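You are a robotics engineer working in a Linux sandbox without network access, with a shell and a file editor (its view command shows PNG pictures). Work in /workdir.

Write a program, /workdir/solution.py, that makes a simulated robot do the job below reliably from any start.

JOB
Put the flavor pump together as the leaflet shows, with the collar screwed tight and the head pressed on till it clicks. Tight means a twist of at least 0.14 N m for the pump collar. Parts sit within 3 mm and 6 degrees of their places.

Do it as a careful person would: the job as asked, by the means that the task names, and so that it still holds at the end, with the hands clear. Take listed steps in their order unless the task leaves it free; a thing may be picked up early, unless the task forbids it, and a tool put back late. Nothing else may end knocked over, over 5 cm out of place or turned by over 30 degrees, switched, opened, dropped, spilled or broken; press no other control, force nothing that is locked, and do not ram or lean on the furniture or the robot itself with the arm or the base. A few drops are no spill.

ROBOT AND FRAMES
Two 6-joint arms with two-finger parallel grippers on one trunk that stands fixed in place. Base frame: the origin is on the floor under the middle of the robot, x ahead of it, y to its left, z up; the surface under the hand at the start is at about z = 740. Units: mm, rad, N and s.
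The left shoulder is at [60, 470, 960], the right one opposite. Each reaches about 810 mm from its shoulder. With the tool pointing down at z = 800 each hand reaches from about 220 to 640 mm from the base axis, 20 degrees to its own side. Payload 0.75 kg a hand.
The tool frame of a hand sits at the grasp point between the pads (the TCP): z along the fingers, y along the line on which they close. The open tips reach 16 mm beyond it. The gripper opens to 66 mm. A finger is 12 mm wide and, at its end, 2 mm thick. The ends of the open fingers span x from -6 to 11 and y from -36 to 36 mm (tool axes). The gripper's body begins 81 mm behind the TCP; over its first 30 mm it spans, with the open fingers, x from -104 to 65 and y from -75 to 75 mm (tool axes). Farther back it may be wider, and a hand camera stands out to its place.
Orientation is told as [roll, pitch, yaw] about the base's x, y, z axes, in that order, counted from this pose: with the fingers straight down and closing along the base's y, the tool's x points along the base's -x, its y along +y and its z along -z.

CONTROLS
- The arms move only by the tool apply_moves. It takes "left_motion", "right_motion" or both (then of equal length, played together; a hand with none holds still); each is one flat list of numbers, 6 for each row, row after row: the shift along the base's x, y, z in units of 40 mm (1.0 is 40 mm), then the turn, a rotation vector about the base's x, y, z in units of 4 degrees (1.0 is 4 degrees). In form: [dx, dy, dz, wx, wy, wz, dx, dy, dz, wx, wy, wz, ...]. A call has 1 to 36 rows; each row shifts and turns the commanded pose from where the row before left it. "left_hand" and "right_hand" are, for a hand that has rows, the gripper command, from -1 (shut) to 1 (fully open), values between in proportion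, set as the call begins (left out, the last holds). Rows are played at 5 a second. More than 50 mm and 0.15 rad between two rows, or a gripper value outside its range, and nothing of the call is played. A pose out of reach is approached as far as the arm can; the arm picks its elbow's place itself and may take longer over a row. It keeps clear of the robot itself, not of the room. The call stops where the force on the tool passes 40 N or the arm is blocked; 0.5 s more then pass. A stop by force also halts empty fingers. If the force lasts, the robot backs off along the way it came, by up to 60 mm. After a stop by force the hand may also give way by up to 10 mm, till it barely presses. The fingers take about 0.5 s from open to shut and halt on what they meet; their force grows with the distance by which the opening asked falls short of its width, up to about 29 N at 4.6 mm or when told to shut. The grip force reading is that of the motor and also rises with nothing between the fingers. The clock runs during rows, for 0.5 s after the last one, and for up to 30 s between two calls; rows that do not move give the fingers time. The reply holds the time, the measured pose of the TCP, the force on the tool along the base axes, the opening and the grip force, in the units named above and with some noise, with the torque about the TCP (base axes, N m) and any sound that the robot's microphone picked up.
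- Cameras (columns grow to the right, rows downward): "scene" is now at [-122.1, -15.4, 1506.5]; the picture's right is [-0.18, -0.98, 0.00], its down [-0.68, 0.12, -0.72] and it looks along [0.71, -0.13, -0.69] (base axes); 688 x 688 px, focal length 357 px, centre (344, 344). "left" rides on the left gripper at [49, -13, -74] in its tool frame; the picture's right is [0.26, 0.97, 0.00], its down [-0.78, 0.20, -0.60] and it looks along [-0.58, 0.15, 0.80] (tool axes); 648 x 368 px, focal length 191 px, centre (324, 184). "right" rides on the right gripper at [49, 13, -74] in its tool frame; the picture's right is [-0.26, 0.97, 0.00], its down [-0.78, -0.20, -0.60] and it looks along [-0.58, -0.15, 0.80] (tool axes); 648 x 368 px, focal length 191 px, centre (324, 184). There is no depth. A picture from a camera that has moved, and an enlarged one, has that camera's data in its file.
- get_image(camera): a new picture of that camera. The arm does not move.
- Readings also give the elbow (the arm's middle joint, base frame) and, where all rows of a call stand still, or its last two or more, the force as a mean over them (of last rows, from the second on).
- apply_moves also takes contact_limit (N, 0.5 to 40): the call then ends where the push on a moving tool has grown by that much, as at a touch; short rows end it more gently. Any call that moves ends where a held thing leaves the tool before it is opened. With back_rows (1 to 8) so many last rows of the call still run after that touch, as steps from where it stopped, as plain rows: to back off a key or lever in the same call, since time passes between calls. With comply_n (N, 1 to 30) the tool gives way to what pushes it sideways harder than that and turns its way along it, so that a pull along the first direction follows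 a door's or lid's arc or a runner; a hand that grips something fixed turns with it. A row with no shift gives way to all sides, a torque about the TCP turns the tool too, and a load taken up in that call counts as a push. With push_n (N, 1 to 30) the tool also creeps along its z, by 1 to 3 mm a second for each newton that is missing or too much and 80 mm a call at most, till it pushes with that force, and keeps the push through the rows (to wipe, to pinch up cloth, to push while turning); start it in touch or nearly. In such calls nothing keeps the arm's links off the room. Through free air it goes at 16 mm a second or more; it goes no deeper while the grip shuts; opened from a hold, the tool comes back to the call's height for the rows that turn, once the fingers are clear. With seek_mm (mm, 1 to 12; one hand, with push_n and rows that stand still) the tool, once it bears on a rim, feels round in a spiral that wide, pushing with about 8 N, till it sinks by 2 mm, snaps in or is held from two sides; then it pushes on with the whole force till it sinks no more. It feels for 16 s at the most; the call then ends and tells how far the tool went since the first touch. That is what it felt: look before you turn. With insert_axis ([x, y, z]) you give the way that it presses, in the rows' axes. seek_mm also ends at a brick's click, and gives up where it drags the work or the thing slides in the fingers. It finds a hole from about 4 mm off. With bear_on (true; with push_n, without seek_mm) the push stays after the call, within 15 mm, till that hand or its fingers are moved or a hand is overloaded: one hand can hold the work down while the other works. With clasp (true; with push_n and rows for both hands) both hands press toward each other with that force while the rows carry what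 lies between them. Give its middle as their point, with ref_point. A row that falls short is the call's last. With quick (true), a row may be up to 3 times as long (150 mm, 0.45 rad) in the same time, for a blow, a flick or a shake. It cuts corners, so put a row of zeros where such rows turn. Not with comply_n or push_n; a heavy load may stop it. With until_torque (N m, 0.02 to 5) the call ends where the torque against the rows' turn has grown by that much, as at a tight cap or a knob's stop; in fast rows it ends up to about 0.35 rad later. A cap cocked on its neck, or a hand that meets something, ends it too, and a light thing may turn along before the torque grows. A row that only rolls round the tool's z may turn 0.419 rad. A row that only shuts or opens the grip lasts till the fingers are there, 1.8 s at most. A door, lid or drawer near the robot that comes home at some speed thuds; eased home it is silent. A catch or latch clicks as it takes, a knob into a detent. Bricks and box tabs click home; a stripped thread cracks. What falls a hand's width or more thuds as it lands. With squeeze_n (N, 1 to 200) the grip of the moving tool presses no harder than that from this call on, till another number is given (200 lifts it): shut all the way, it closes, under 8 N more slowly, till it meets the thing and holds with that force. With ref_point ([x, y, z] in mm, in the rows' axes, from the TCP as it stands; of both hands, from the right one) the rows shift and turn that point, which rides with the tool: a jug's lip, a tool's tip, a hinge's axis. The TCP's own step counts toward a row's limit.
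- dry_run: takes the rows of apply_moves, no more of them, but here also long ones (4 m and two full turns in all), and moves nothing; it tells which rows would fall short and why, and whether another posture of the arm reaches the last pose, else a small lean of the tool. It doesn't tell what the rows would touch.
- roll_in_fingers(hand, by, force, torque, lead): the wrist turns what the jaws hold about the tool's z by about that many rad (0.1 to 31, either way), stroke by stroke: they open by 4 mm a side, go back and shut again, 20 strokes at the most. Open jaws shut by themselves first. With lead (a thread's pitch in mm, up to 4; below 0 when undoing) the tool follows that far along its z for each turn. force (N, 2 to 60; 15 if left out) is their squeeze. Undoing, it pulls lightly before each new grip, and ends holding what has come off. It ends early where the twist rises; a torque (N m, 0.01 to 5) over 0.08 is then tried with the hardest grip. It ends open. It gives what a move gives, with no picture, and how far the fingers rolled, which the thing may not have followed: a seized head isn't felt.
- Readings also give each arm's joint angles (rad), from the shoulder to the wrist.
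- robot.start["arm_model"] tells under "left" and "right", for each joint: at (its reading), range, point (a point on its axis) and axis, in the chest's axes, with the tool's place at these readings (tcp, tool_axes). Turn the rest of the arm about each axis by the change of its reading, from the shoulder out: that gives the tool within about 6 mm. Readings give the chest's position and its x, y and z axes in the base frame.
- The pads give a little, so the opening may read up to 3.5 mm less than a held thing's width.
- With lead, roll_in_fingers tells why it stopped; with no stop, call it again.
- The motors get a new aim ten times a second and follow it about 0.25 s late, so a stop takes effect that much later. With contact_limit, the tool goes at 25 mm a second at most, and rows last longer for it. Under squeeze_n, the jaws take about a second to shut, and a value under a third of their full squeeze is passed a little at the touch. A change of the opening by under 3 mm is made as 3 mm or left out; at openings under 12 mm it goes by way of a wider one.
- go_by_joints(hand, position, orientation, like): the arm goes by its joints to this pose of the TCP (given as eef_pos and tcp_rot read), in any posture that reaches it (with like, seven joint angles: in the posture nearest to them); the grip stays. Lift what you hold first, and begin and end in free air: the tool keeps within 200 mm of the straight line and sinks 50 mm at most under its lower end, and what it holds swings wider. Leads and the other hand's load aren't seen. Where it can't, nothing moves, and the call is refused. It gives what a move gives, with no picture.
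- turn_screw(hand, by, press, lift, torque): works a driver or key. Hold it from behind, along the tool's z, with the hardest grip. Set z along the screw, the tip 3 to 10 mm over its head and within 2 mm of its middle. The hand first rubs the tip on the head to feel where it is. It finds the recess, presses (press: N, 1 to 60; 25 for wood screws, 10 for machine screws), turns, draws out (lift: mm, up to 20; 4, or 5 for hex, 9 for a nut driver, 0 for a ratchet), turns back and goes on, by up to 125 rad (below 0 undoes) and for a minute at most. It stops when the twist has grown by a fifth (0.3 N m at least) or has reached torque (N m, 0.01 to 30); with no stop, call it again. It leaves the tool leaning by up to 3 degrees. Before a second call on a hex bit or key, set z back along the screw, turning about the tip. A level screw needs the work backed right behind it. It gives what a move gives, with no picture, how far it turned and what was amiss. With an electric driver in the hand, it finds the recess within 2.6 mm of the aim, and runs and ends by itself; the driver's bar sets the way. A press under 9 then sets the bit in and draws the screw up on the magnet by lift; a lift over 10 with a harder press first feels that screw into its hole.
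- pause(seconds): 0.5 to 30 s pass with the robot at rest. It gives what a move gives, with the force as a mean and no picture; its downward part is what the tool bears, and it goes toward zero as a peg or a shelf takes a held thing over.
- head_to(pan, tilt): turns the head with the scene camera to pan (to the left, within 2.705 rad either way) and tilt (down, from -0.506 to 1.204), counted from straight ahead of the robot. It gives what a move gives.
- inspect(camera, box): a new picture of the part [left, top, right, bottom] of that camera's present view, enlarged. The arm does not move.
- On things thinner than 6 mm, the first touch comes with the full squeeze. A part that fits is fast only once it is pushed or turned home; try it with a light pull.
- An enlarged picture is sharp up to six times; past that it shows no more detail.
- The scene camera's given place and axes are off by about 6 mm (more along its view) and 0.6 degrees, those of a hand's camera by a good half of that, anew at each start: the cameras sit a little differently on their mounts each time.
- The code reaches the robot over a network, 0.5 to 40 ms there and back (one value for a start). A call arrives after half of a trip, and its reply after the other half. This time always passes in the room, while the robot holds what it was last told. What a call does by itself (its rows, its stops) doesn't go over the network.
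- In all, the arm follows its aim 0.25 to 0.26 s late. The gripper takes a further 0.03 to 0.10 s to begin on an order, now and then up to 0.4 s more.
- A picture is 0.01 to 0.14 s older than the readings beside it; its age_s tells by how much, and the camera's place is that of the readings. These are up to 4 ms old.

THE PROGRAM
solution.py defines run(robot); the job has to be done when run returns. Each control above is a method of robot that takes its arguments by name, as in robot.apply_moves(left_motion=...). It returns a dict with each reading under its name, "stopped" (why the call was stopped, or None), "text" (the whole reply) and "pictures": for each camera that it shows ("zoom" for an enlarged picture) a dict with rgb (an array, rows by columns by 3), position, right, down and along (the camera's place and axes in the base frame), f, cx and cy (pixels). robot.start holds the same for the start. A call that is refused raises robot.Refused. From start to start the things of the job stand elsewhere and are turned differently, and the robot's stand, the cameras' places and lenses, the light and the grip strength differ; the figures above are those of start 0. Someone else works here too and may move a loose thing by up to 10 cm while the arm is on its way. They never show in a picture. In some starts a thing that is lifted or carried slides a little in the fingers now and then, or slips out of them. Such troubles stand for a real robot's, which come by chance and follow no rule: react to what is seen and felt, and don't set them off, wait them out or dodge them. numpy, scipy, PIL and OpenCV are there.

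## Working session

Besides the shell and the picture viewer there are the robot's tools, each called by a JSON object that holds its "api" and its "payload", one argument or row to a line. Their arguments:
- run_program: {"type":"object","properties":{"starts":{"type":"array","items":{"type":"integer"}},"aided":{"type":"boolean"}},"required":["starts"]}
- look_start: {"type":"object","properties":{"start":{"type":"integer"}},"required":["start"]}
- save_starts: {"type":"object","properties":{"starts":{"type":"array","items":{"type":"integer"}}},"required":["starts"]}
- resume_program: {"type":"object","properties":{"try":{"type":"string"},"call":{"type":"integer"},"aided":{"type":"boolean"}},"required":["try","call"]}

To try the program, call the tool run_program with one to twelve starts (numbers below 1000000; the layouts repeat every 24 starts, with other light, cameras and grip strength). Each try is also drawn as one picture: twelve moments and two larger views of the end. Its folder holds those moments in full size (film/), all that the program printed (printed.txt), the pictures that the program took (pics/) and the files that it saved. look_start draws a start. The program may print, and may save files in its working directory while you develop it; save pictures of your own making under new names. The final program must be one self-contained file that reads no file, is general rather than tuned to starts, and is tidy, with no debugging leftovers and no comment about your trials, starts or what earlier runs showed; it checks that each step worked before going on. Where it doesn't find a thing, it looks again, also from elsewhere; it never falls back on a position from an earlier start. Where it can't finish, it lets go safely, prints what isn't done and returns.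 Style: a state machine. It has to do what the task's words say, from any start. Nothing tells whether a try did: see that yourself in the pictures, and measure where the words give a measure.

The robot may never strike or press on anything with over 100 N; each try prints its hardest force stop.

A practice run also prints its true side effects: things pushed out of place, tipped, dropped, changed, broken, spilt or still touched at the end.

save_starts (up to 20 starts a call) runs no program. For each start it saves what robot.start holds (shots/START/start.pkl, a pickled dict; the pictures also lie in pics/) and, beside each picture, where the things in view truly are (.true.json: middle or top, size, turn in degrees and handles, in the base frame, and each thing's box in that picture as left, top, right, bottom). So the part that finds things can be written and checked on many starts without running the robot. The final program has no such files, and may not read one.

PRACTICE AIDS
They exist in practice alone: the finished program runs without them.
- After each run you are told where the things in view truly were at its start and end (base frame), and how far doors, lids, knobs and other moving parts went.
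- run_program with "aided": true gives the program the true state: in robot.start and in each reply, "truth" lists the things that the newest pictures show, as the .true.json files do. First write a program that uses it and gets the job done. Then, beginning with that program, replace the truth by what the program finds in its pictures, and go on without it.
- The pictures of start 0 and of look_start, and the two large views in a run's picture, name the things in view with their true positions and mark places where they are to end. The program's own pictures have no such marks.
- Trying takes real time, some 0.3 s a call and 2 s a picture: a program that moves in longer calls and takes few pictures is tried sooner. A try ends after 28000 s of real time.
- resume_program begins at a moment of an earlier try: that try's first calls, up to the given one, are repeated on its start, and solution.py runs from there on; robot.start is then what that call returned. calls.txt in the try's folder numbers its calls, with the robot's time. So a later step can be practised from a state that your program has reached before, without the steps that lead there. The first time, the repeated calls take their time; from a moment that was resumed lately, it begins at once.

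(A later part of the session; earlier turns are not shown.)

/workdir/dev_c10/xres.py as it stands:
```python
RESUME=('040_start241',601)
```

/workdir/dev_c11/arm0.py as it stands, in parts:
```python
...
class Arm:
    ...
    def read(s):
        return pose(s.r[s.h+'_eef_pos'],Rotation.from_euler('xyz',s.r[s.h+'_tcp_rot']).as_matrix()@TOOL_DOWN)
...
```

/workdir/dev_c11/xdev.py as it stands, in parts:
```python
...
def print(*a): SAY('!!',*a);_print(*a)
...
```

View /tmp/mend.png

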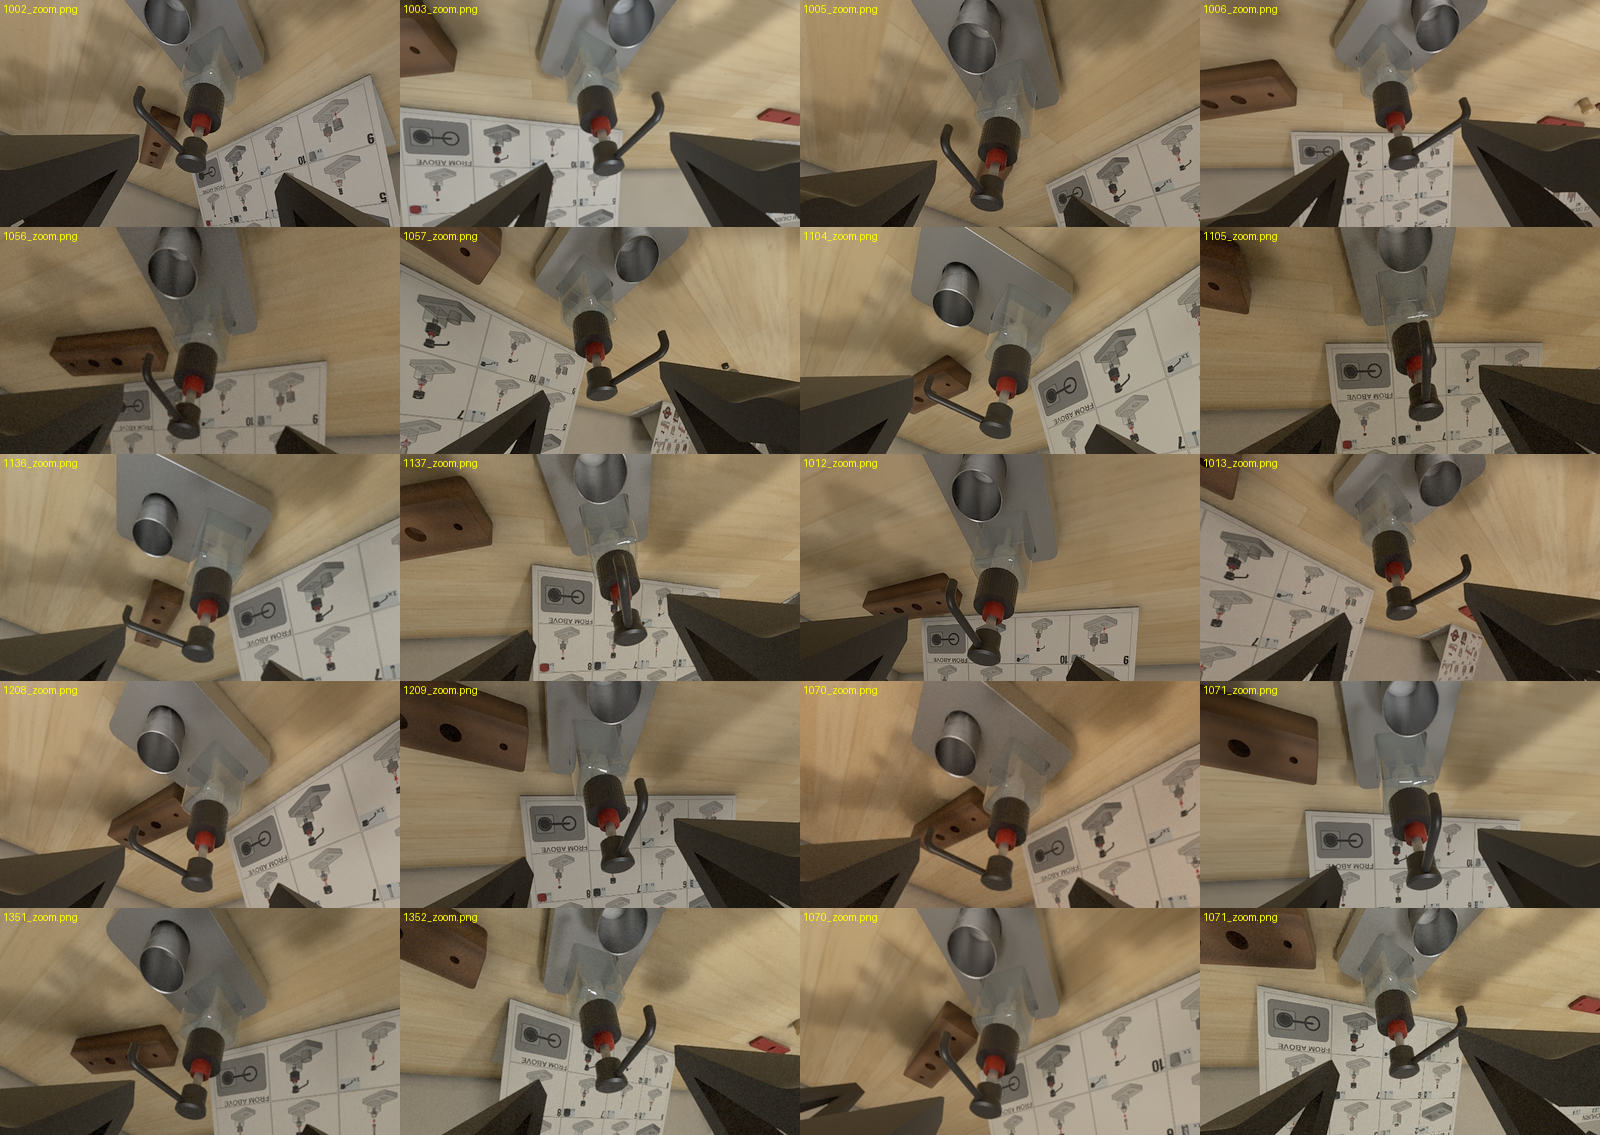

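```bash
cd /workdir; ls runs/046_start290 runs/046_start290/ck | head -40; tail -25 runs/046_start290/say.txt | cut -c1-420
```

```text
runs/046_start290:
calls.txt
ck
film
film.png
log.pkl
pics
printed.txt
say.txt
solution.py
start.pkl
v

runs/046_start290/ck:
1000.pkl
1007.pkl
1012.pkl
1047.pkl
1072.pkl
1076.pkl
1081.pkl
1098.pkl
1105.pkl
1108.pkl
1113.pkl
1119.pkl
1122.pkl
1127.pkl
1133.pkl
1136.pkl
1141.pkl
1155.pkl
1159.pkl
118.pkl
1193.pkl
1213.pkl
1229.pkl
1236.pkl
133.pkl
137.pkl
    92 head [0.48 0.65 0.21 0.76] [  2.4  -0.2  -8.1   0.4 -21.4   2.4] [ 0.5 -2.6  1.2 -0.  -0.1  0. ]
!! Setback: the head isn't where it should be
RECOVER head call 1133 t 1754 cpu 163 MB 310
SURVEY head call 1136 t 1759 cpu 163 MB 310
SET_DOWN head call 1141 t 1770 cpu 164 MB 312
    93 head [0.81] [ -0.5  -0.1  -4.4  -0.2 -15.6   3.9]
SURVEY head call 1155 t 1799 cpu 165 MB 312
PICK head call 1159 t 1806 cpu 165 MB 315
  plan head right 2.69 40.0 24 
    94 head [0.72] [ 0.9 -0.8  1.7  0.   0.   0.1]
    95 head [0.73 0.72] [-0.6 -0.   0.6  0.   0.2  0.1]
  gripped [-0.9  -0.47 -5.  ] 32.4
INSERT head call 1193 t 1850 cpu 166 MB 315
    97 head [0.77 0.67 0.84 0.72] [-0.8 -0.   1.6 -0.1  0.3  0.1] [ 0.2 -1.5 -0.  -0.2  0.   0. ]
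    99 head [0.71 0.67 0.77 0.69] [-0.3 -0.   0.2 -0.   0.1 -0. ] [-0.2 -0.2 -0.  -0.1 -0.1 -0. ]
  sunk 4.82 [-0.71 -1.07] 4.89 32.4
PRESS head call 1213 t 1878 cpu 170 MB 315
   heard: snap call 1226
  pressed True [-0.05  0.04 15.39] 17.16
CHECK head call 1229 t 1896 cpu 170 MB 315
    101 head [0.73 0.71 0.75 0.63] [ 0.2 -0.9 -0.9  0.7  0.  -0.2] [-0.2  0.6 -0.4  0.   0.  -0. ]
  seated [ 0.31 -1.24 -0.1 ] [ 0.67 -0.04 -0.15]
   truth head [534.0, -76.0, 922.0] [908.0, 937.0] -79.0 1 @ 1236
FINISH  call 1236 t 1905 cpu 170 MB 315
!! The pump is put together.
```

```bash
cd /workdir; cat dev/xdev.py | head -120; ls runs | sed 's/_start.*//' | uniq -c | tr '\n' ' '; grep -n "^HEAD\|^PLUNGER\|^COLLAR\|^BARREL\|^RING\|^STAND\|^JAR" -A3 solution.py | head -60
```

```text
import pickle,time,os,traceback,resource
np.set_printoptions(precision=2,suppress=True,linewidth=160)
RUNNAME=[None];LOGGED={};LOG=[];TRACE=[];RATINGS=[];STROKES=[];PLAYS=[];NCALL=[0];NSHOW=[0];LINES=[];TRUTH={};JOB=[None];TAG=['']
def SAY(*a):
    LINES.append(' '.join(str(round(float(v),2) if isinstance(v,(float,np.floating)) else v) for v in a))
    open('say.txt','a').write(LINES[-1]+'\n')
_print=print
def print(*a): SAY('!!',*a);_print(*a)
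def keep(tag,pic,**kw):
    LOG.append(dict(tag=tag,png=cv2.imencode('.png',pic.rgb)[1],f=pic.f,centre=pic.centre,pose=pic.pose,blocked=np.packbits(pic.blocked),**kw))
def overlay(pic,items,text=''):
    im=(255*(pic.rgb/255.)**0.7).astype(np.uint8);im[pic.blocked>0]=im[pic.blocked>0]*0.8+np.array([0,0,40])
    for k,it in enumerate(items):
        for u in pic.outline(*it)[1]: cv2.circle(im,tuple(int(round(v*8)) for v in u),7,[(0,255,0),(255,0,255),(0,200,255)][k%3],-1,cv2.LINE_AA,3)
    if pic.size[1]<400: im=im[::-1,::-1].copy()
    cv2.putText(im,text,(4,18),0,0.6,(255,255,0),2,cv2.LINE_AA);return im
def put(im,tag):
    os.makedirs('v',exist_ok=True);cv2.imwrite('v/%03d_%s.jpg'%(NSHOW[0],tag.replace(' ','_')),im[...,::-1]);NSHOW[0]+=1
def SHOW(things,sights,shares,x):
    tag=TAG[0]+' '+things[0].name.split()[-1];pics=[]
    for s in sights:
        if s[0] not in pics: pics.append(s[0])
    for p in pics:
        if hasattr(p,'shown'): continue
        p.shown=1;idx=[i for i,s in enumerate(sights) if s[0] is p]
        keep(tag,p,n=NSHOW[0],frames=[sights[i][2] for i in idx],things=[t.name for t in things],call=NCALL[0])
        put(overlay(p,[sights[i][1:] for i in idx],'%d %s %s'%(NSHOW[0],tag,shares[idx])),tag)
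    SAY('   ',NSHOW[0]-1,things[0].name.split()[-1],shares,*np.round(x[:6*len(things)].reshape(-1,6)*[1,1,1,57.3,57.3,57.3],1))
_mo=Cell.make_out
def _quiet(*a):
    global SHOW
    s=SHOW;SHOW=lambda *a:None
    try: return _mo(*a)
    finally: SHOW=s
Cell.make_out=_quiet
def DEV(c,part,pics,ray,found):
    point=ray.point
    f=sorted(found[1:],key=lambda f:-f[0]);seen=[]
    for m,p in f:
        k=(int(m),int(np.degrees(np.arccos(min(p[2,2],1)))),int(np.degrees(np.arctan2(p[1,2],p[0,2]))),int(np.degrees(np.arctan2(p[2,1],-p[2,0]))%90))
        if not any(abs(k[1]-s[1])+abs(k[2]-s[2])*(k[1]>8)<10 for s in seen): seen.append(k)
    SAY('  made out',NSHOW[0],part.name,point,None if part.pose is None else apply(part.pose,part.shape.middle),seen[:4]);tell(part)
    for p in pics: keep('seek',p,name=part.name,point=point,slope=ray.slope,truth=dict(TRUTH),n=NSHOW[0],call=NCALL[0],poses={t.name:t.pose for t in c.things},home=part.home)
    put(np.hstack([overlay(p,[] if part.pose is None else [(part.shape,inv(p.pose)@part.pose)],'%d seek %s'%(NSHOW[0],part.name)) for p in pics]),'seek')
NAMES={'stand':'pump stand','drying block':'drying block','jar':'square pump jar','barrel':'pump barrel','ball':'valve ball','spring':'return spring','plunger':'pump plunger','collar':'pump collar','dose ring':'dose ring','cup':'dosing cup','head':'pump head'}
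_call=Link.__call__
def _logged(self,control,**kw):
    NCALL[0]+=1
    r=_call(self,control,**kw);self.text=r.get('text','')
    for l in self.text.split('\n'):
        if l.startswith('heard'): SAY('  ',l,'call',NCALL[0])
    if r.get('pictures'):
        for t in r.get('truth',[]): TRUTH[t['name']]=dict(t,call=NCALL[0])
    return r
Link.__call__=_logged
_play=Arm.play
def _played(self,aims,**kw):
    ok=_play(self,aims,**kw)
    PLAYS.append(dict(n=NCALL[0],side=self.side,rows=len(aims),aim=self.aim.copy(),q=self.joints(),tool=self.tool(),text=self.link.text,force=self.reading('wrist_force'),torque=self.reading('torque'),gap=self.gap(),t=self.link.readings['clock'],push=self.push(),kw=kw,trace=len(TRACE)))
    return ok
Arm.play=_played
_ov=Overview.__init__
def _kept(self,picture,*a):
    _ov(self,picture,*a);keep('overview',picture,args=a,call=NCALL[0],truth=dict(TRUTH));LOGGED[id(picture.tone)]=(RUNNAME[0],NCALL[0],len(LOG)-1)
Overview.__init__=_kept
def dump(): pickle.dump(dict(log=LOG,trace=TRACE,plays=PLAYS,ratings=RATINGS,strokes=STROKES),open('log.pkl','wb'))
def tell(*things):
    for t in things:
        u=TRUTH.get(NAMES[t.name])
        if u: SAY('   truth',t.name,u['centre'],u['foot_top_z'],u['yaw'],u['tilt'],'@',u['call'])
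def ENTER(job,state):
    c=job.cell;ix=lambda l,v:None if v is None else l.index(v)
    if TAG[0] in('check','screw') and JOB[0] is not None: tell(JOB[0])
    TAG[0]=state.name.lower();JOB[0]=job.step.part if job.steps else None
    SAY(state.name,JOB[0].name if JOB[0] else '','call',NCALL[0],'t',int(c.link.readings['clock']),'cpu',int(time.process_time()),'MB',resource.getrusage(0).ru_maxrss//1024)
    s=dict(n=NCALL[0],show=NSHOW[0],state=state.name,readings={k:v for k,v in c.link.readings.items() if k!='pictures'},arms=[{k:getattr(a,k) for k in('offsets','lag','sag','way','aim')} for a in c.arms],mounts=[c.cameras[a].mount for a in c.arms],
           things=[(t.pose,ix(c.arms,t.holder),ix(c.things,t.base),ix(list(t.grips),t.grip)) for t in c.things],homes=[(t.home,[LOGGED[id(v)] for v in t.seen]) for t in c.things],scene=c.scene.pose,left=len(job.steps),job={k:v for k,v in job.__dict__.items() if k not in('cell','steps','failed')})
    os.makedirs('ck',exist_ok=True);pickle.dump(s,open('ck/%d.pkl'%NCALL[0],'wb'))
def restore(robot,run,n,live=True):
    s=pickle.load(open(f'/workdir/runs/{run}/ck/{n}.pkl','rb'));first=pickle.load(open(f'/workdir/runs/{run}/start.pkl','rb'))
    robot.start={**first,**s['readings'],**{k:v for k,v in robot.start.items() if k!='pictures'}}
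    if live: pickle.dump(first,open('start.pkl','wb'))
    _a=Arm.anchor;Arm.anchor=lambda self:None;job=Job(robot);Arm.anchor=_a;c=job.cell;NCALL[0]=s['n'];NSHOW[0]=s['show']
    for a,d,m in zip(c.arms,s['arms'],s['mounts']):
        a.__dict__.update(d);c.cameras[a].mount=m
    at=lambda l,i:None if i is None else l[i]
    for t,(p,h,b,g) in zip(c.things,s['things']): t.pose,t.holder,t.base,t.grip=p,at(c.arms,h),at(c.things,b),at(t.grips,g)
    logs={};made={}
    def view(key):
        key=(key[0] or run,*key[1:])
        if key not in made:
            e=logs.setdefault(key[0],None) or logs.update({key[0]:pickle.load(open(f'/workdir/runs/{key[0]}/log.pkl','rb'))}) or logs[key[0]];e=e['log'][key[2]]
            v=made[key]=Picture(dict(rgb=cv2.imdecode(e['png'],1),f=e['f'],cx=e['centre'][0]+.5,cy=e['centre'][1]+.5,position=e['pose'][:3,3],right=e['pose'][:3,0],down=e['pose'][:3,1],along=e['pose'][:3,2])).tone;LOGGED[id(v)]=key
        return made[key]
    for t,(h,seen) in zip(c.things,s.get('homes',[])): t.home,t.seen=h,[view(k) for k in seen]
    c.scene.pose=s['scene'];job.steps=job.steps[len(job.steps)-s['left']:];job.__dict__.update(s['job'])
    return job,State[s['state']]
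RESUME=None
def run(robot):
    try:
        if RESUME: job,state=restore(robot,*RESUME)
        else:
            pickle.dump(dict(robot.start),open('start.pkl','wb'));job,state=Job(robot),State.CALIBRATE
        job.run(state)
    except Exception: SAY(traceback.format_exc());_print(traceback.format_exc()[-300:])
    finally: dump()
      1 002       1 004       1 005       3 006       1 007       2 008       1 009       1 010       1 011       1 012       1 013       1 014       1 015       1 016       2 017       1 018       1 019       1 020       1 021       1 022       1 023       6 024       3 025      12 026       6 027      12 028      10 029       8 030       1 031      10 032      10 033       1 034       1 035      10 036      10 037       1 038       6 039      10 040       1 041       1 042      10 043      10 044      10 045      10 046       1 047      10 048 690:STAND = Shape([Loft([(12, 0), (12, 30)], rims=[1], core=(43, 73), sides=False)],
691-              [Loft([(4, 8), (4, 30)], rims=[1], core=(25.5, 25.5), at=(0, 42.5, 0), sides=False),
692-               Loft([(21.5, 20), (21.5, 30)], rims=[1], at=(0, -34.7, 0), sides=False)])
693-BLOCK = Shape([Loft([(6, 0), (6, 34)], rims=[0, 1], core=(89, 24))])
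694:JAR = Shape([Loft([(6, 0), (6, 81), (5, 84)], rims=[0, 2], core=(22, 22)), Loft([(17.3, 84), (17.3, 105)], rims=[1])],
695-            [Loft([(14.2, 80), (14.2, 105)], rims=[1], sides=False)], True,
696-            [Loft([(2.1, 8), (2.1, 76)], core=(22, 22)), Loft([(14.2, 86), (14.2, 105)], rims=[1]),
697-             Loft([(17.3, 104), (17.3, 105)], rims=[1], sides=False)])
698:BARREL = Shape([Loft([(4, 0), (4, 29), (12.5, 37.3), (12.5, 110)], rims=[2, 3]),
699-                Loft([(17.5, 94), (17.5, 97)], rims=[0, 1])],
700-               [Loft([(9.3, 40), (9.3, 109), (10.4, 110)], rims=[1], sides=False)])
701-BALL = Shape([Sphere(6.0)])
--
703:PLUNGER = Shape([Loft([(9, 0), (9, 13)], rims=[0, 1]), Loft([(5, 13), (5, 73), (4, 74)], rims=[2])])
704:COLLAR = Shape([Loft([(22.4, 0), (22.4, 34)], rims=[0, 1])],
705-               [Loft([(5.55, 0), (5.55, 33), (6.6, 34)], rims=[1, 2], sides=False),
706-                Loft([(18.3, 0), (18.3, 31)], rims=[0], sides=False)])
707:RING = Shape([Loft([(11, 0), (11, 14)], rims=[0, 1])],
708-             [Loft([(5.4, 0), (5.4, 13), (6.45, 14)], rims=[1, 2], sides=False)])
709-CUP = Shape([Loft([(19.5, 0), (23.5, 51.3)], rims=[0, 1])], [Loft([(18.5, 1), (22.4, 51.3)], rims=[1], sides=False)])
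710:HEAD = Shape([Loft([(13.7, 0), (13.7, 14), (14.6, 14.1), (17, 25.8), (14, 28)], rims=[0, 3, 4]),
711-              Loft([(3.55, 17), (3.55, 66)], at=(0, 0, 20.5), axes=about(0, np.pi / 2 + 0.03)),
712-              Loft([(3.55, 0), (3.55, 9)], rims=[0], at=(0, -77, 0))])
713-
--
1375:STAND_VIEWS = ((0.0, 0.38, 60, 925), (0.7, 0.52, 70, 925), (-0.6, 0.56, 80, 925), (0.1, 0.7, 150, 935))
1376-
1377-
1378-class Cell:
```

```bash
cd /workdir; cat > /tmp/lean.py <<'E'
import re,glob,numpy as np,ast
for f in sorted(glob.glob('runs/0[34]*_start*/say.txt')):
    t=open(f).read()
    if 'put together' not in t: continue
    h=re.findall(r'truth head (\[.*?\]) (\[.*?\]) (\S+) (\S+) @',t)
    st=re.findall(r'truth stand (\[.*?\]) (\[.*?\]) (\S+) (\S+) @',t)
    if not h: continue
    i=t.rfind('PRESS head');tail=t[i:]
    se=re.findall(r'seated (\[.*?\]) (\[.*?\])',tail);pr=re.findall(r'pressed (.*)',tail);su=re.findall(r'sunk (.*)',t)
    print(f[5:17],h[-1][0],h[-1][1],'tilt',h[-1][3],'| seated',*se[-1] if se else '','|',pr[-1] if pr else '')
E
python3 /tmp/lean.py | tail -56 | cut -c1-200; sed -n '/def relax/,/^    def /p;/def let_go/,/^    def /p' solution.py
```

```text
032_start100 [511.0, -11.0, 922.0] [907.0, 937.0] tilt 1 | seated [-0.47 -1.24  0.16] [ 1.39  0.11 -1.14] | True [ 0.38 -0.92 12.42] 18.88
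032_start128 [523.0, -23.0, 922.0] [907.0, 937.0] tilt 1 | seated [-0.11 -1.32 -0.22] [ 0.97 -0.33 -0.43] | True [ 0.19  0.34 14.  ] 19.35
032_start129 [578.0, -58.0, 923.0] [908.0, 937.0] tilt 0 | seated [ 0.13 -0.2  -0.41] [0.23 0.13 0.14] | True [ 0.1  -0.25 14.63] 21.29
032_start130 [485.0, -46.0, 922.0] [906.0, 937.0] tilt 2 | seated [-0.49 -2.15  0.43] [ 1.88  0.05 -0.06] | True [-1.23 -0.33 15.35] 19.16
032_start131 [570.0, -45.0, 922.0] [906.0, 938.0] tilt 2 | seated [-0.39 -2.53  0.58] [ 2.14  0.28 -0.53] | True [-0.69 -0.94 14.18] 19.37
032_start132 [489.0, -82.0, 922.0] [906.0, 939.0] tilt 2 | seated [-0.23 -2.34  1.2 ] [ 2.16  0.1  -0.48] | True [-0.89  0.18 12.64] 13.76
032_start133 [505.0, -55.0, 922.0] [907.0, 937.0] tilt 1 | seated [ 0.51 -2.79  0.8 ] [1.07 0.06 0.36] | True [-0.84 -0.58 15.11] 15.81
032_start35/ [569.0, -45.0, 922.0] [907.0, 937.0] tilt 1 | seated [-0.38 -2.77 -0.06] [ 0.99 -0.23 -0.73] | True [ 0.09  0.09 13.94] 21.76
032_start73/ [508.0, -49.0, 923.0] [909.0, 938.0] tilt 0 | seated [-0.33 -1.31  1.1 ] [ 0.32  0.13 -0.22] | True [-0.54 -0.31 14.79] 19.27
032_start78/ [510.0, -60.0, 922.0] [908.0, 937.0] tilt 1 | seated [ 0.07 -1.6   0.29] [ 0.53 -0.09 -0.08] | True [-0.03 -0.63 15.76] 18.26
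036_start168 [546.0, 1.0, 923.0] [908.0, 938.0] tilt 1 | seated [-0.39 -2.11  0.96] [-0.56  0.24 -0.29] | True [ 0.18  0.15 14.54] 19.27
036_start171 [538.0, -49.0, 923.0] [909.0, 937.0] tilt 1 | seated [ 0.37 -0.03  0.43] [-0.48 -0.41 -0.16] | True [ 0.94 -0.62 15.6 ] 17.49
036_start175 [506.0, -31.0, 925.0] [909.0, 940.0] tilt 2 | seated [ 0.12 -1.39  1.46] [-1.45  0.22  0.47] | True [-0.85  0.68 14.11] 18.07
036_start177 [574.0, -56.0, 921.0] [903.0, 939.0] tilt 5 | seated [ 0.13 -2.6  -0.19] [ 3.24 -2.91 -2.96] | True [ 0.93 -1.73 25.28] 19.82
040_start202 [485.0, -46.0, 922.0] [907.0, 937.0] tilt 2 | seated [ 0.15 -1.6   0.  ] [1.48 0.26 0.61] | True [-0.45 -0.19 14.04] 17.54
040_start203 [571.0, -46.0, 924.0] [908.0, 939.0] tilt 3 | seated [-0.91 -2.2   0.37] [-1.02  1.82  0.72] | True [-1.81  1.18 16.85] 20.94
040_start204 [491.0, -82.0, 923.0] [908.0, 937.0] tilt 0 | seated [ 0.05 -0.41 -0.07] [0.25 0.05 0.57] | True [ 0.5   0.01 19.95] 14.93
040_start205 [507.0, -55.0, 923.0] [909.0, 937.0] tilt 1 | seated [-0.39 -0.88  0.51] [-0.28  0.79  0.12] | True [-1.87 -0.13 15.94] 22.55
040_start218 [533.0, -78.0, 922.0] [906.0, 938.0] tilt 2 | seated [ 0.19 -2.53  0.1 ] [ 1.29 -1.12  2.52] | True [ 0.59  0.41 13.69] 14.1
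040_start220 [510.0, -10.0, 922.0] [906.0, 938.0] tilt 2 | seated [ 0.24 -1.31  0.03] [ 1.83 -0.92 -3.12] | True [-0.29 -1.27 16.21] 19.14
040_start222 [510.0, -60.0, 922.0] [907.0, 937.0] tilt 1 | seated [-1.11 -2.15  0.37] [1.03 0.12 1.34] | True [-0.64  0.22 13.9 ] 16.9
040_start240 [544.0, 2.0, 922.0] [907.0, 937.0] tilt 2 | seated [ 0.11 -2.99  1.26] [ 1.34 -0.31 -0.6 ] | True [ 0.08  0.6  15.43] 17.79
045_start251 [570.0, -45.0, 922.0] [907.0, 937.0] tilt 1 | seated [ 0.03 -1.83  0.18] [ 1.11  0.16 -0.41] | True [ 0.37  0.35 15.31] 15.55
045_start267 [538.0, -48.0, 922.0] [908.0, 937.0] tilt 0 | seated [-0.23 -0.92  0.27] [ 0.44 -0.09 -0.26] | True [-0.21  0.57 15.56] 17.83
045_start268 [512.0, -11.0, 923.0] [909.0, 937.0] tilt 0 | seated [-0.6  -1.22  0.11] [-0.18  0.15 -0.14] | True [-1.04 -0.71 14.87] 17.54
045_start269 [530.0, -60.0, 923.0] [908.0, 938.0] tilt 1 | seated [-0.37 -1.52  0.06] [-0.6   0.61  0.15] | True [-0.04 -0.23 15.88] 15.39
045_start270 [511.0, -59.0, 922.0] [908.0, 937.0] tilt 1 | seated [-0.47 -0.91 -0.11] [0.59 0.09 0.06] | True [-0.37 -1.18 15.06] 13.95
045_start271 [505.0, -33.0, 924.0] [908.0, 939.0] tilt 1 | seated [-0.73 -1.44  0.69] [-1.28 -0.34  0.18] | True [-0.3   0.51 13.83] 22.18
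045_start272 [522.0, -23.0, 923.0] [908.0, 938.0] tilt 1 | seated [-0.39 -2.26  0.61] [ 1.17 -0.42 -0.09] | True [-0.34  0.07 14.5 ] 18.28
045_start273 [577.0, -58.0, 923.0] [909.0, 937.0] tilt 0 | seated [-0.28 -1.   -0.6 ] [-0.06  0.56 -0.12] | True [-0.17  0.3  13.89] 18.61
045_start274 [484.0, -47.0, 921.0] [905.0, 938.0] tilt 3 | seated [ 0.75 -2.87  0.88] [ 2.64  0.2  -0.48] | True [-1.16 -0.95 14.57] 16.82
045_start297 [577.0, -58.0, 922.0] [908.0, 937.0] tilt 1 | seated [ 0.13 -0.8  -0.72] [ 0.8   0.35 -0.91] | True [-0.82 -0.02 14.16] 17.68
046_start275 [572.0, -45.0, 922.0] [907.0, 937.0] tilt 1 | seated [-0.73 -1.23  0.13] [ 0.95 -0.16 -0.6 ] | True [-0.36 -0.09 13.9 ] 14.86
046_start276 [491.0, -83.0, 922.0] [907.0, 937.0] tilt 1 | seated [ 0.77 -0.51 -0.27] [ 1.45 -0.04 -0.39] | True [-0.32 -0.44 16.57] 18.97
046_start277 [507.0, -55.0, 923.0] [909.0, 937.0] tilt 1 | seated [-0.26 -1.22  0.11] [-0.05 -0.2  -0.26] | True [-0.01  0.32 15.6 ] 13.68
046_start288 [545.0, 1.0, 923.0] [908.0, 937.0] tilt 1 | seated [ 1.15 -2.13  1.23] [ 0.19 -0.66 -0.81] | True [ 0.28  0.4  18.6 ] 16.93
046_start289 [506.0, -48.0, 922.0] [907.0, 937.0] tilt 1 | seated [-0.44 -2.66  0.32] [ 1.12 -0.4  -0.13] | True [ 0.54  0.17 14.95] 18.12
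046_start290 [534.0, -76.0, 922.0] [908.0, 937.0] tilt 1 | seated [ 0.31 -1.24 -0.1 ] [ 0.67 -0.04 -0.15] | True [-0.05  0.04 15.39] 17.16
046_start292 [513.0, -11.0, 923.0] [908.0, 937.0] tilt 1 | seated [ 0.18 -0.41  0.26] [ 0.27 -0.38 -0.72] | True [ 0.05  0.5  15.53] 19.33
046_start299 [572.0, -45.0, 922.0] [908.0, 937.0] tilt 1 | seated [ 0.32 -1.56  0.08] [ 0.51 -0.07 -0.52] | True [ 0.12  0.03 15.12] 18.09
046_start321 [577.0, -59.0, 921.0] [904.0, 938.0] tilt 3 | seated [ 0.36 -1.05 -0.45] [ 2.85 -0.37  1.69] | True [ 0.02 -0.81 14.  ] 15.4
046_start345 [577.0, -59.0, 923.0] [908.0, 937.0] tilt 0 | seated [ 0.2  -0.55 -0.15] [ 0.42  0.41 -0.13] | True [-0.9  -0.75 14.87] 14.94
047_start290 [533.0, -76.0, 921.0] [905.0, 938.0] tilt 3 | seated [-0.17 -1.94  0.27] [2.69 0.26 0.28] | True [-0.45 -1.   15.49] 16.45
    def relax(self):
        """Takes the load off all joints."""
        self.way = np.zeros(6)
        aim = self.lead(self.joints(), self.way)
        self.play([*np.linspace(self.aim, aim, 6)[1:], aim])

    def gap(self):
    def let_go(self, arm, opening):
        part = self.load(arm)
        if part:
            part.pose, part.holder = part.place(), None
        arm.grip(opening)
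        arm.slide(shifted(arm.tool(), UP * 25 - arm.tool()[:3, 2] * 20))

    def lower(self, arm):
```

```bash
cd /workdir; cat dev/xres.py | head -20; cat dev/build.py; grep -n "PRESS head\|CHECK head\|INSERT head\|FINISH" runs/046_start321/say.txt runs/046_start345/say.txt; tail -1 runs/046_start321/calls.txt
cat > solution.py <<'E'
def run(robot):
    for k in range(5):
        r = robot.get_image(camera="scene")
        print(k, r.get("clock"), [(t["name"], t["centre"], t["foot_top_z"], t["yaw"], t["tilt"]) for t in r["truth"]
                  if t["name"] in ("pump head", "pump plunger", "pump collar", "pump barrel", "return spring", "dose ring") and (k in (0, 4) or t["name"] in ("pump head", "pump plunger"))])
        if k == 0:
            print([t for t in r["truth"] if t["name"] in ("pump head", "pump plunger")])
        robot.pause(seconds=30)
E
```

```text
RESUME=('046_start290',1098)
import sys,re
args=sys.argv[1:];final='--final' in args;args=[a for a in args if a!='--final']
parts='kin vis arm shapes eyes scan world cell job'.split()+args
TITLES=dict(kin='Poses and kinematics',vis='Outlines in pictures',arm='Moving an arm',shapes='The things\' shapes and colours',eyes='Cameras and calibration',scan='Searching the table',world='Things, grips and planning',cell='The robot at its table',job='The job')
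head=open('/workdir/dev/head.py').read()
out=head.rstrip('\n')+'\n\n\n'
for p in parts:
    s=open('/workdir/dev/'+p+'.py').read()
    s=re.sub(r'^(import numpy as np|import cv2|from scipy.spatial.transform import Rotation)\n','',s,flags=re.M)
    if final: s=re.sub(r'^ *(SAY\(|SHOW\(|TRACE\.|RATINGS\.|STROKES\.|ENTER\(|PEER\(|DEV\().*\n','',s,flags=re.M)
    if p in TITLES: out+='# '+('---- '+TITLES[p]+' ').ljust(118,'-')+'\n\n'+('\n' if re.match(r'\s*(def|class) ',s) else '')
    out+=s.strip('\n')+'\n\n\n'
open('/workdir/solution.py','w').write(out.rstrip('\n')+'\n')
runs/046_start321/say.txt:151:INSERT head call 926 t 1471 cpu 81 MB 279
runs/046_start321/say.txt:155:PRESS head call 948 t 1506 cpu 84 MB 279
runs/046_start321/say.txt:158:CHECK head call 964 t 1524 cpu 84 MB 279
runs/046_start321/say.txt:162:FINISH  call 971 t 1532 cpu 84 MB 279
runs/046_start345/say.txt:161:INSERT head call 955 t 1605 cpu 157 MB 294
runs/046_start345/say.txt:165:PRESS head call 978 t 1641 cpu 161 MB 294
runs/046_start345/say.txt:168:CHECK head call 993 t 1658 cpu 161 MB 294
runs/046_start345/say.txt:172:FINISH  call 1000 t 1665 cpu 161 MB 294
973 1543.1 s apply_moves
```

{"api": "resume_program", "payload": {
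  "try": "048_start18",
  "call": 1078,
  "aided": true
}}

```text
start 18: the program ran to its end; ended at 1803 s after 10 calls; force stops 0; side effects: none; picture: runs/049_start18/film.png
truly, at the start (base frame, mm): pump stand middle [546.0, -65.0, 755.0], turned -69.0 degrees; square pump jar middle [620.0, 86.0, 792.0], turned -60.0 degrees; pump barrel middle [605.0, -222.0, 801.0], turned -73.0 degrees; return spring middle [619.0, -270.0, 781.0], turned -73.0 degrees; pump plunger middle [632.0, -313.0, 800.0], turned -73.0 degrees; dose ring middle [524.0, -230.0, 747.0], turned -125.0 degrees; dosing cup middle [476.0, 111.0, 766.0], turned -124.0 degrees; pump collar middle [518.0, 194.0, 757.0], turned -112.0 degrees; pump head middle [529.0, -329.0, 754.0], turned 4.0 degrees; drying block middle [624.0, -289.0, 757.0], turned -73.0 degrees
truly, at the end (base frame, mm): pump stand middle [546.0, -65.0, 755.0], turned -69.0 degrees; square pump jar middle [585.0, -50.0, 800.0], turned 19.0 degrees; pump barrel middle [585.0, -51.0, 814.0], turned -111.0 degrees; dose ring middle [584.0, -51.0, 880.0], turned 145.0 degrees; dosing cup middle [513.0, -78.0, 786.0], turned -44.0 degrees; pump collar middle [585.0, -50.0, 856.0], turned 158.0 degrees; pump head middle [551.0, -64.0, 921.0], turned -69.0 degrees; hub cap middle [468.0, 445.0, 748.0], turned -90.0 degrees; wing nut middle [463.0, 515.0, 750.0], turned -20.0 degrees; crank grip middle [543.0, 460.0, 760.0], turned -90.0 degrees; wing nut middle [463.0, 590.0, 750.0], turned -70.0 degrees; churn crank middle [545.0, 562.0, 754.0], turned -85.0 degrees; drying block middle [625.0, -290.0, 757.0], turned -74.0 degrees; churn bridge middle [628.0, 515.0, 746.0], turned -93.0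 degrees; churn tub middle [513.0, 750.0, 828.0], turned -90.0 degrees
0 None [('pump barrel', [585.0, -51.0, 814.0], [759.0, 869.0], -111.0, 0), ('return spring', [585.0, -50.0, 830.0], [811.0, 849.0], -21.0, 0), ('pump plunger', [584.0, -51.0, 886.0], [849.0, 924.0], -87.0, 3), ('dose ring', [584.0, -51.0, 880.0], [873.0, 887.0], 145.0, 0), ('pump collar', [585.0, -50.0, 856.0], [839.0, 873.0], 158.0, 0), ('pump head', [551.0, -64.0, 921.0], [905.0, 938.0], -69.0, 3)]
[{'name': 'pump plunger', 'centre': [584.0, -51.0, 886.0], 'size': [18.0, 18.0, 74.0], 'yaw': -87.0, 'tilt': 3, 'foot_top_z': [849.0, 924.0]}, {'name': 'pump head', 'centre': [551.0, -64.0, 921.0], 'size': [34.0, 99.0, 28.0], 'yaw': -69.0, 'tilt': 3, 'foot_top_z': [905.0, 938.0]}]
1 None [('pump plunger', [584.0, -51.0, 886.0], [849.0, 924.0], -87.0, 3), ('pump head', [551.0, -64.0, 921.0], [905.0, 938.0], -69.0, 3)]
2 None [('pump plunger', [584.0, -51.0, 886.0], [849.0, 924.0], -87.0, 3), ('pump head', [551.0, -64.0, 921.0], [905.0, 938.0], -69.0, 3)]
3 None [('pump plunger', [584.0, -51.0, 886.0], [849.0, 924.0], -87.0, 3), ('pump head', [551.0, -64.0, 921.0], [905.0, 938.0], -69.0, 3)]
4 None [('pump barrel', [585.0, -51.0, 814.0], [759.0, 869.0], -111.0, 0), ('return spring', [585.0, -50.0, 830.0], [811.0, 849.0], -21.0, 0), ('pump plunger', [584.0, -51.0, 886.0], [849.0, 924.0], -87.0, 3), ('dose ring', [584.0, -51.0, 880.0], [873.0, 887.0], 145.0, 0), ('pump collar', [585.0, -50.0, 856.0], [839.0, 873.0], 158.0, 0), ('pump head', [551.0, -64.0, 921.0], [905.0, 938.0], -69.0, 3)]
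```

{"api": "resume_program", "payload": {
  "try": "048_start20",
  "call": 1150,
  "aided": true
}}

```text
start 20: the program ran to its end; ended at 1870 s after 10 calls; force stops 0; side effects: none; picture: runs/050_start20/film.png
truly, at the start (base frame, mm): pump stand middle [544.0, -81.0, 755.0], turned -89.0 degrees; square pump jar middle [617.0, 70.0, 792.0], turned -118.0 degrees; pump barrel middle [593.0, -185.0, 801.0], turned -102.0 degrees; return spring middle [582.0, -234.0, 781.0], turned -102.0 degrees; pump plunger middle [573.0, -278.0, 800.0], turned -102.0 degrees; dose ring middle [384.0, -101.0, 747.0], turned -97.0 degrees; dosing cup middle [408.0, 10.0, 766.0], turned -113.0 degrees; pump collar middle [547.0, 188.0, 757.0], turned -60.0 degrees; pump head middle [460.0, -350.0, 754.0], turned -22.0 degrees; drying block middle [578.0, -254.0, 757.0], turned -102.0 degrees
truly, at the end (base frame, mm): pump stand middle [544.0, -81.0, 755.0], turned -89.0 degrees; square pump jar middle [586.0, -81.0, 800.0], turned 179.0 degrees; pump barrel middle [586.0, -81.0, 814.0], turned -101.0 degrees; dose ring middle [586.0, -80.0, 880.0], turned -27.0 degrees; dosing cup middle [509.0, -82.0, 786.0], turned -120.0 degrees; pump collar middle [586.0, -81.0, 856.0], turned -80.0 degrees; pump head middle [553.0, -81.0, 922.0], turned -89.0 degrees; hub cap middle [468.0, 445.0, 748.0], turned -90.0 degrees; wing nut middle [463.0, 515.0, 750.0], turned -20.0 degrees; crank grip middle [543.0, 460.0, 760.0], turned -90.0 degrees; wing nut middle [463.0, 590.0, 750.0], turned -70.0 degrees; churn crank middle [545.0, 562.0, 754.0], turned -85.0 degrees; drying block middle [577.0, -254.0, 757.0], turned -102.0 degrees;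 churn bridge middle [628.0, 515.0, 746.0], turned -93.0 degrees
0 None [('pump barrel', [586.0, -81.0, 814.0], [759.0, 869.0], -101.0, 0), ('return spring', [586.0, -81.0, 830.0], [811.0, 849.0], -41.0, 0), ('pump plunger', [586.0, -80.0, 886.0], [849.0, 923.0], -126.0, 1), ('dose ring', [586.0, -80.0, 880.0], [873.0, 887.0], -27.0, 0), ('pump collar', [586.0, -81.0, 856.0], [839.0, 874.0], -80.0, 0), ('pump head', [553.0, -81.0, 922.0], [908.0, 937.0], -89.0, 1)]
[{'name': 'pump plunger', 'centre': [586.0, -80.0, 886.0], 'size': [18.0, 18.0, 74.0], 'yaw': -126.0, 'tilt': 1, 'foot_top_z': [849.0, 923.0]}, {'name': 'pump head', 'centre': [553.0, -81.0, 922.0], 'size': [34.0, 99.0, 28.0], 'yaw': -89.0, 'tilt': 1, 'foot_top_z': [908.0, 937.0]}]
1 None [('pump plunger', [586.0, -80.0, 886.0], [849.0, 923.0], -126.0, 1), ('pump head', [553.0, -81.0, 922.0], [908.0, 937.0], -89.0, 1)]
2 None [('pump plunger', [586.0, -80.0, 886.0], [849.0, 923.0], -126.0, 1), ('pump head', [553.0, -81.0, 922.0], [908.0, 937.0], -89.0, 1)]
3 None [('pump plunger', [586.0, -80.0, 886.0], [849.0, 923.0], -126.0, 1), ('pump head', [553.0, -81.0, 922.0], [908.0, 937.0], -89.0, 1)]
4 None [('pump barrel', [586.0, -81.0, 814.0], [759.0, 869.0], -101.0, 0), ('return spring', [586.0, -81.0, 830.0], [811.0, 849.0], -41.0, 0), ('pump plunger', [586.0, -80.0, 886.0], [849.0, 923.0], -126.0, 1), ('dose ring', [586.0, -80.0, 880.0], [873.0, 887.0], -27.0, 0), ('pump collar', [586.0, -81.0, 856.0], [839.0, 874.0], -80.0, 0), ('pump head', [553.0, -81.0, 922.0], [908.0, 937.0], -89.0, 1)]
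```

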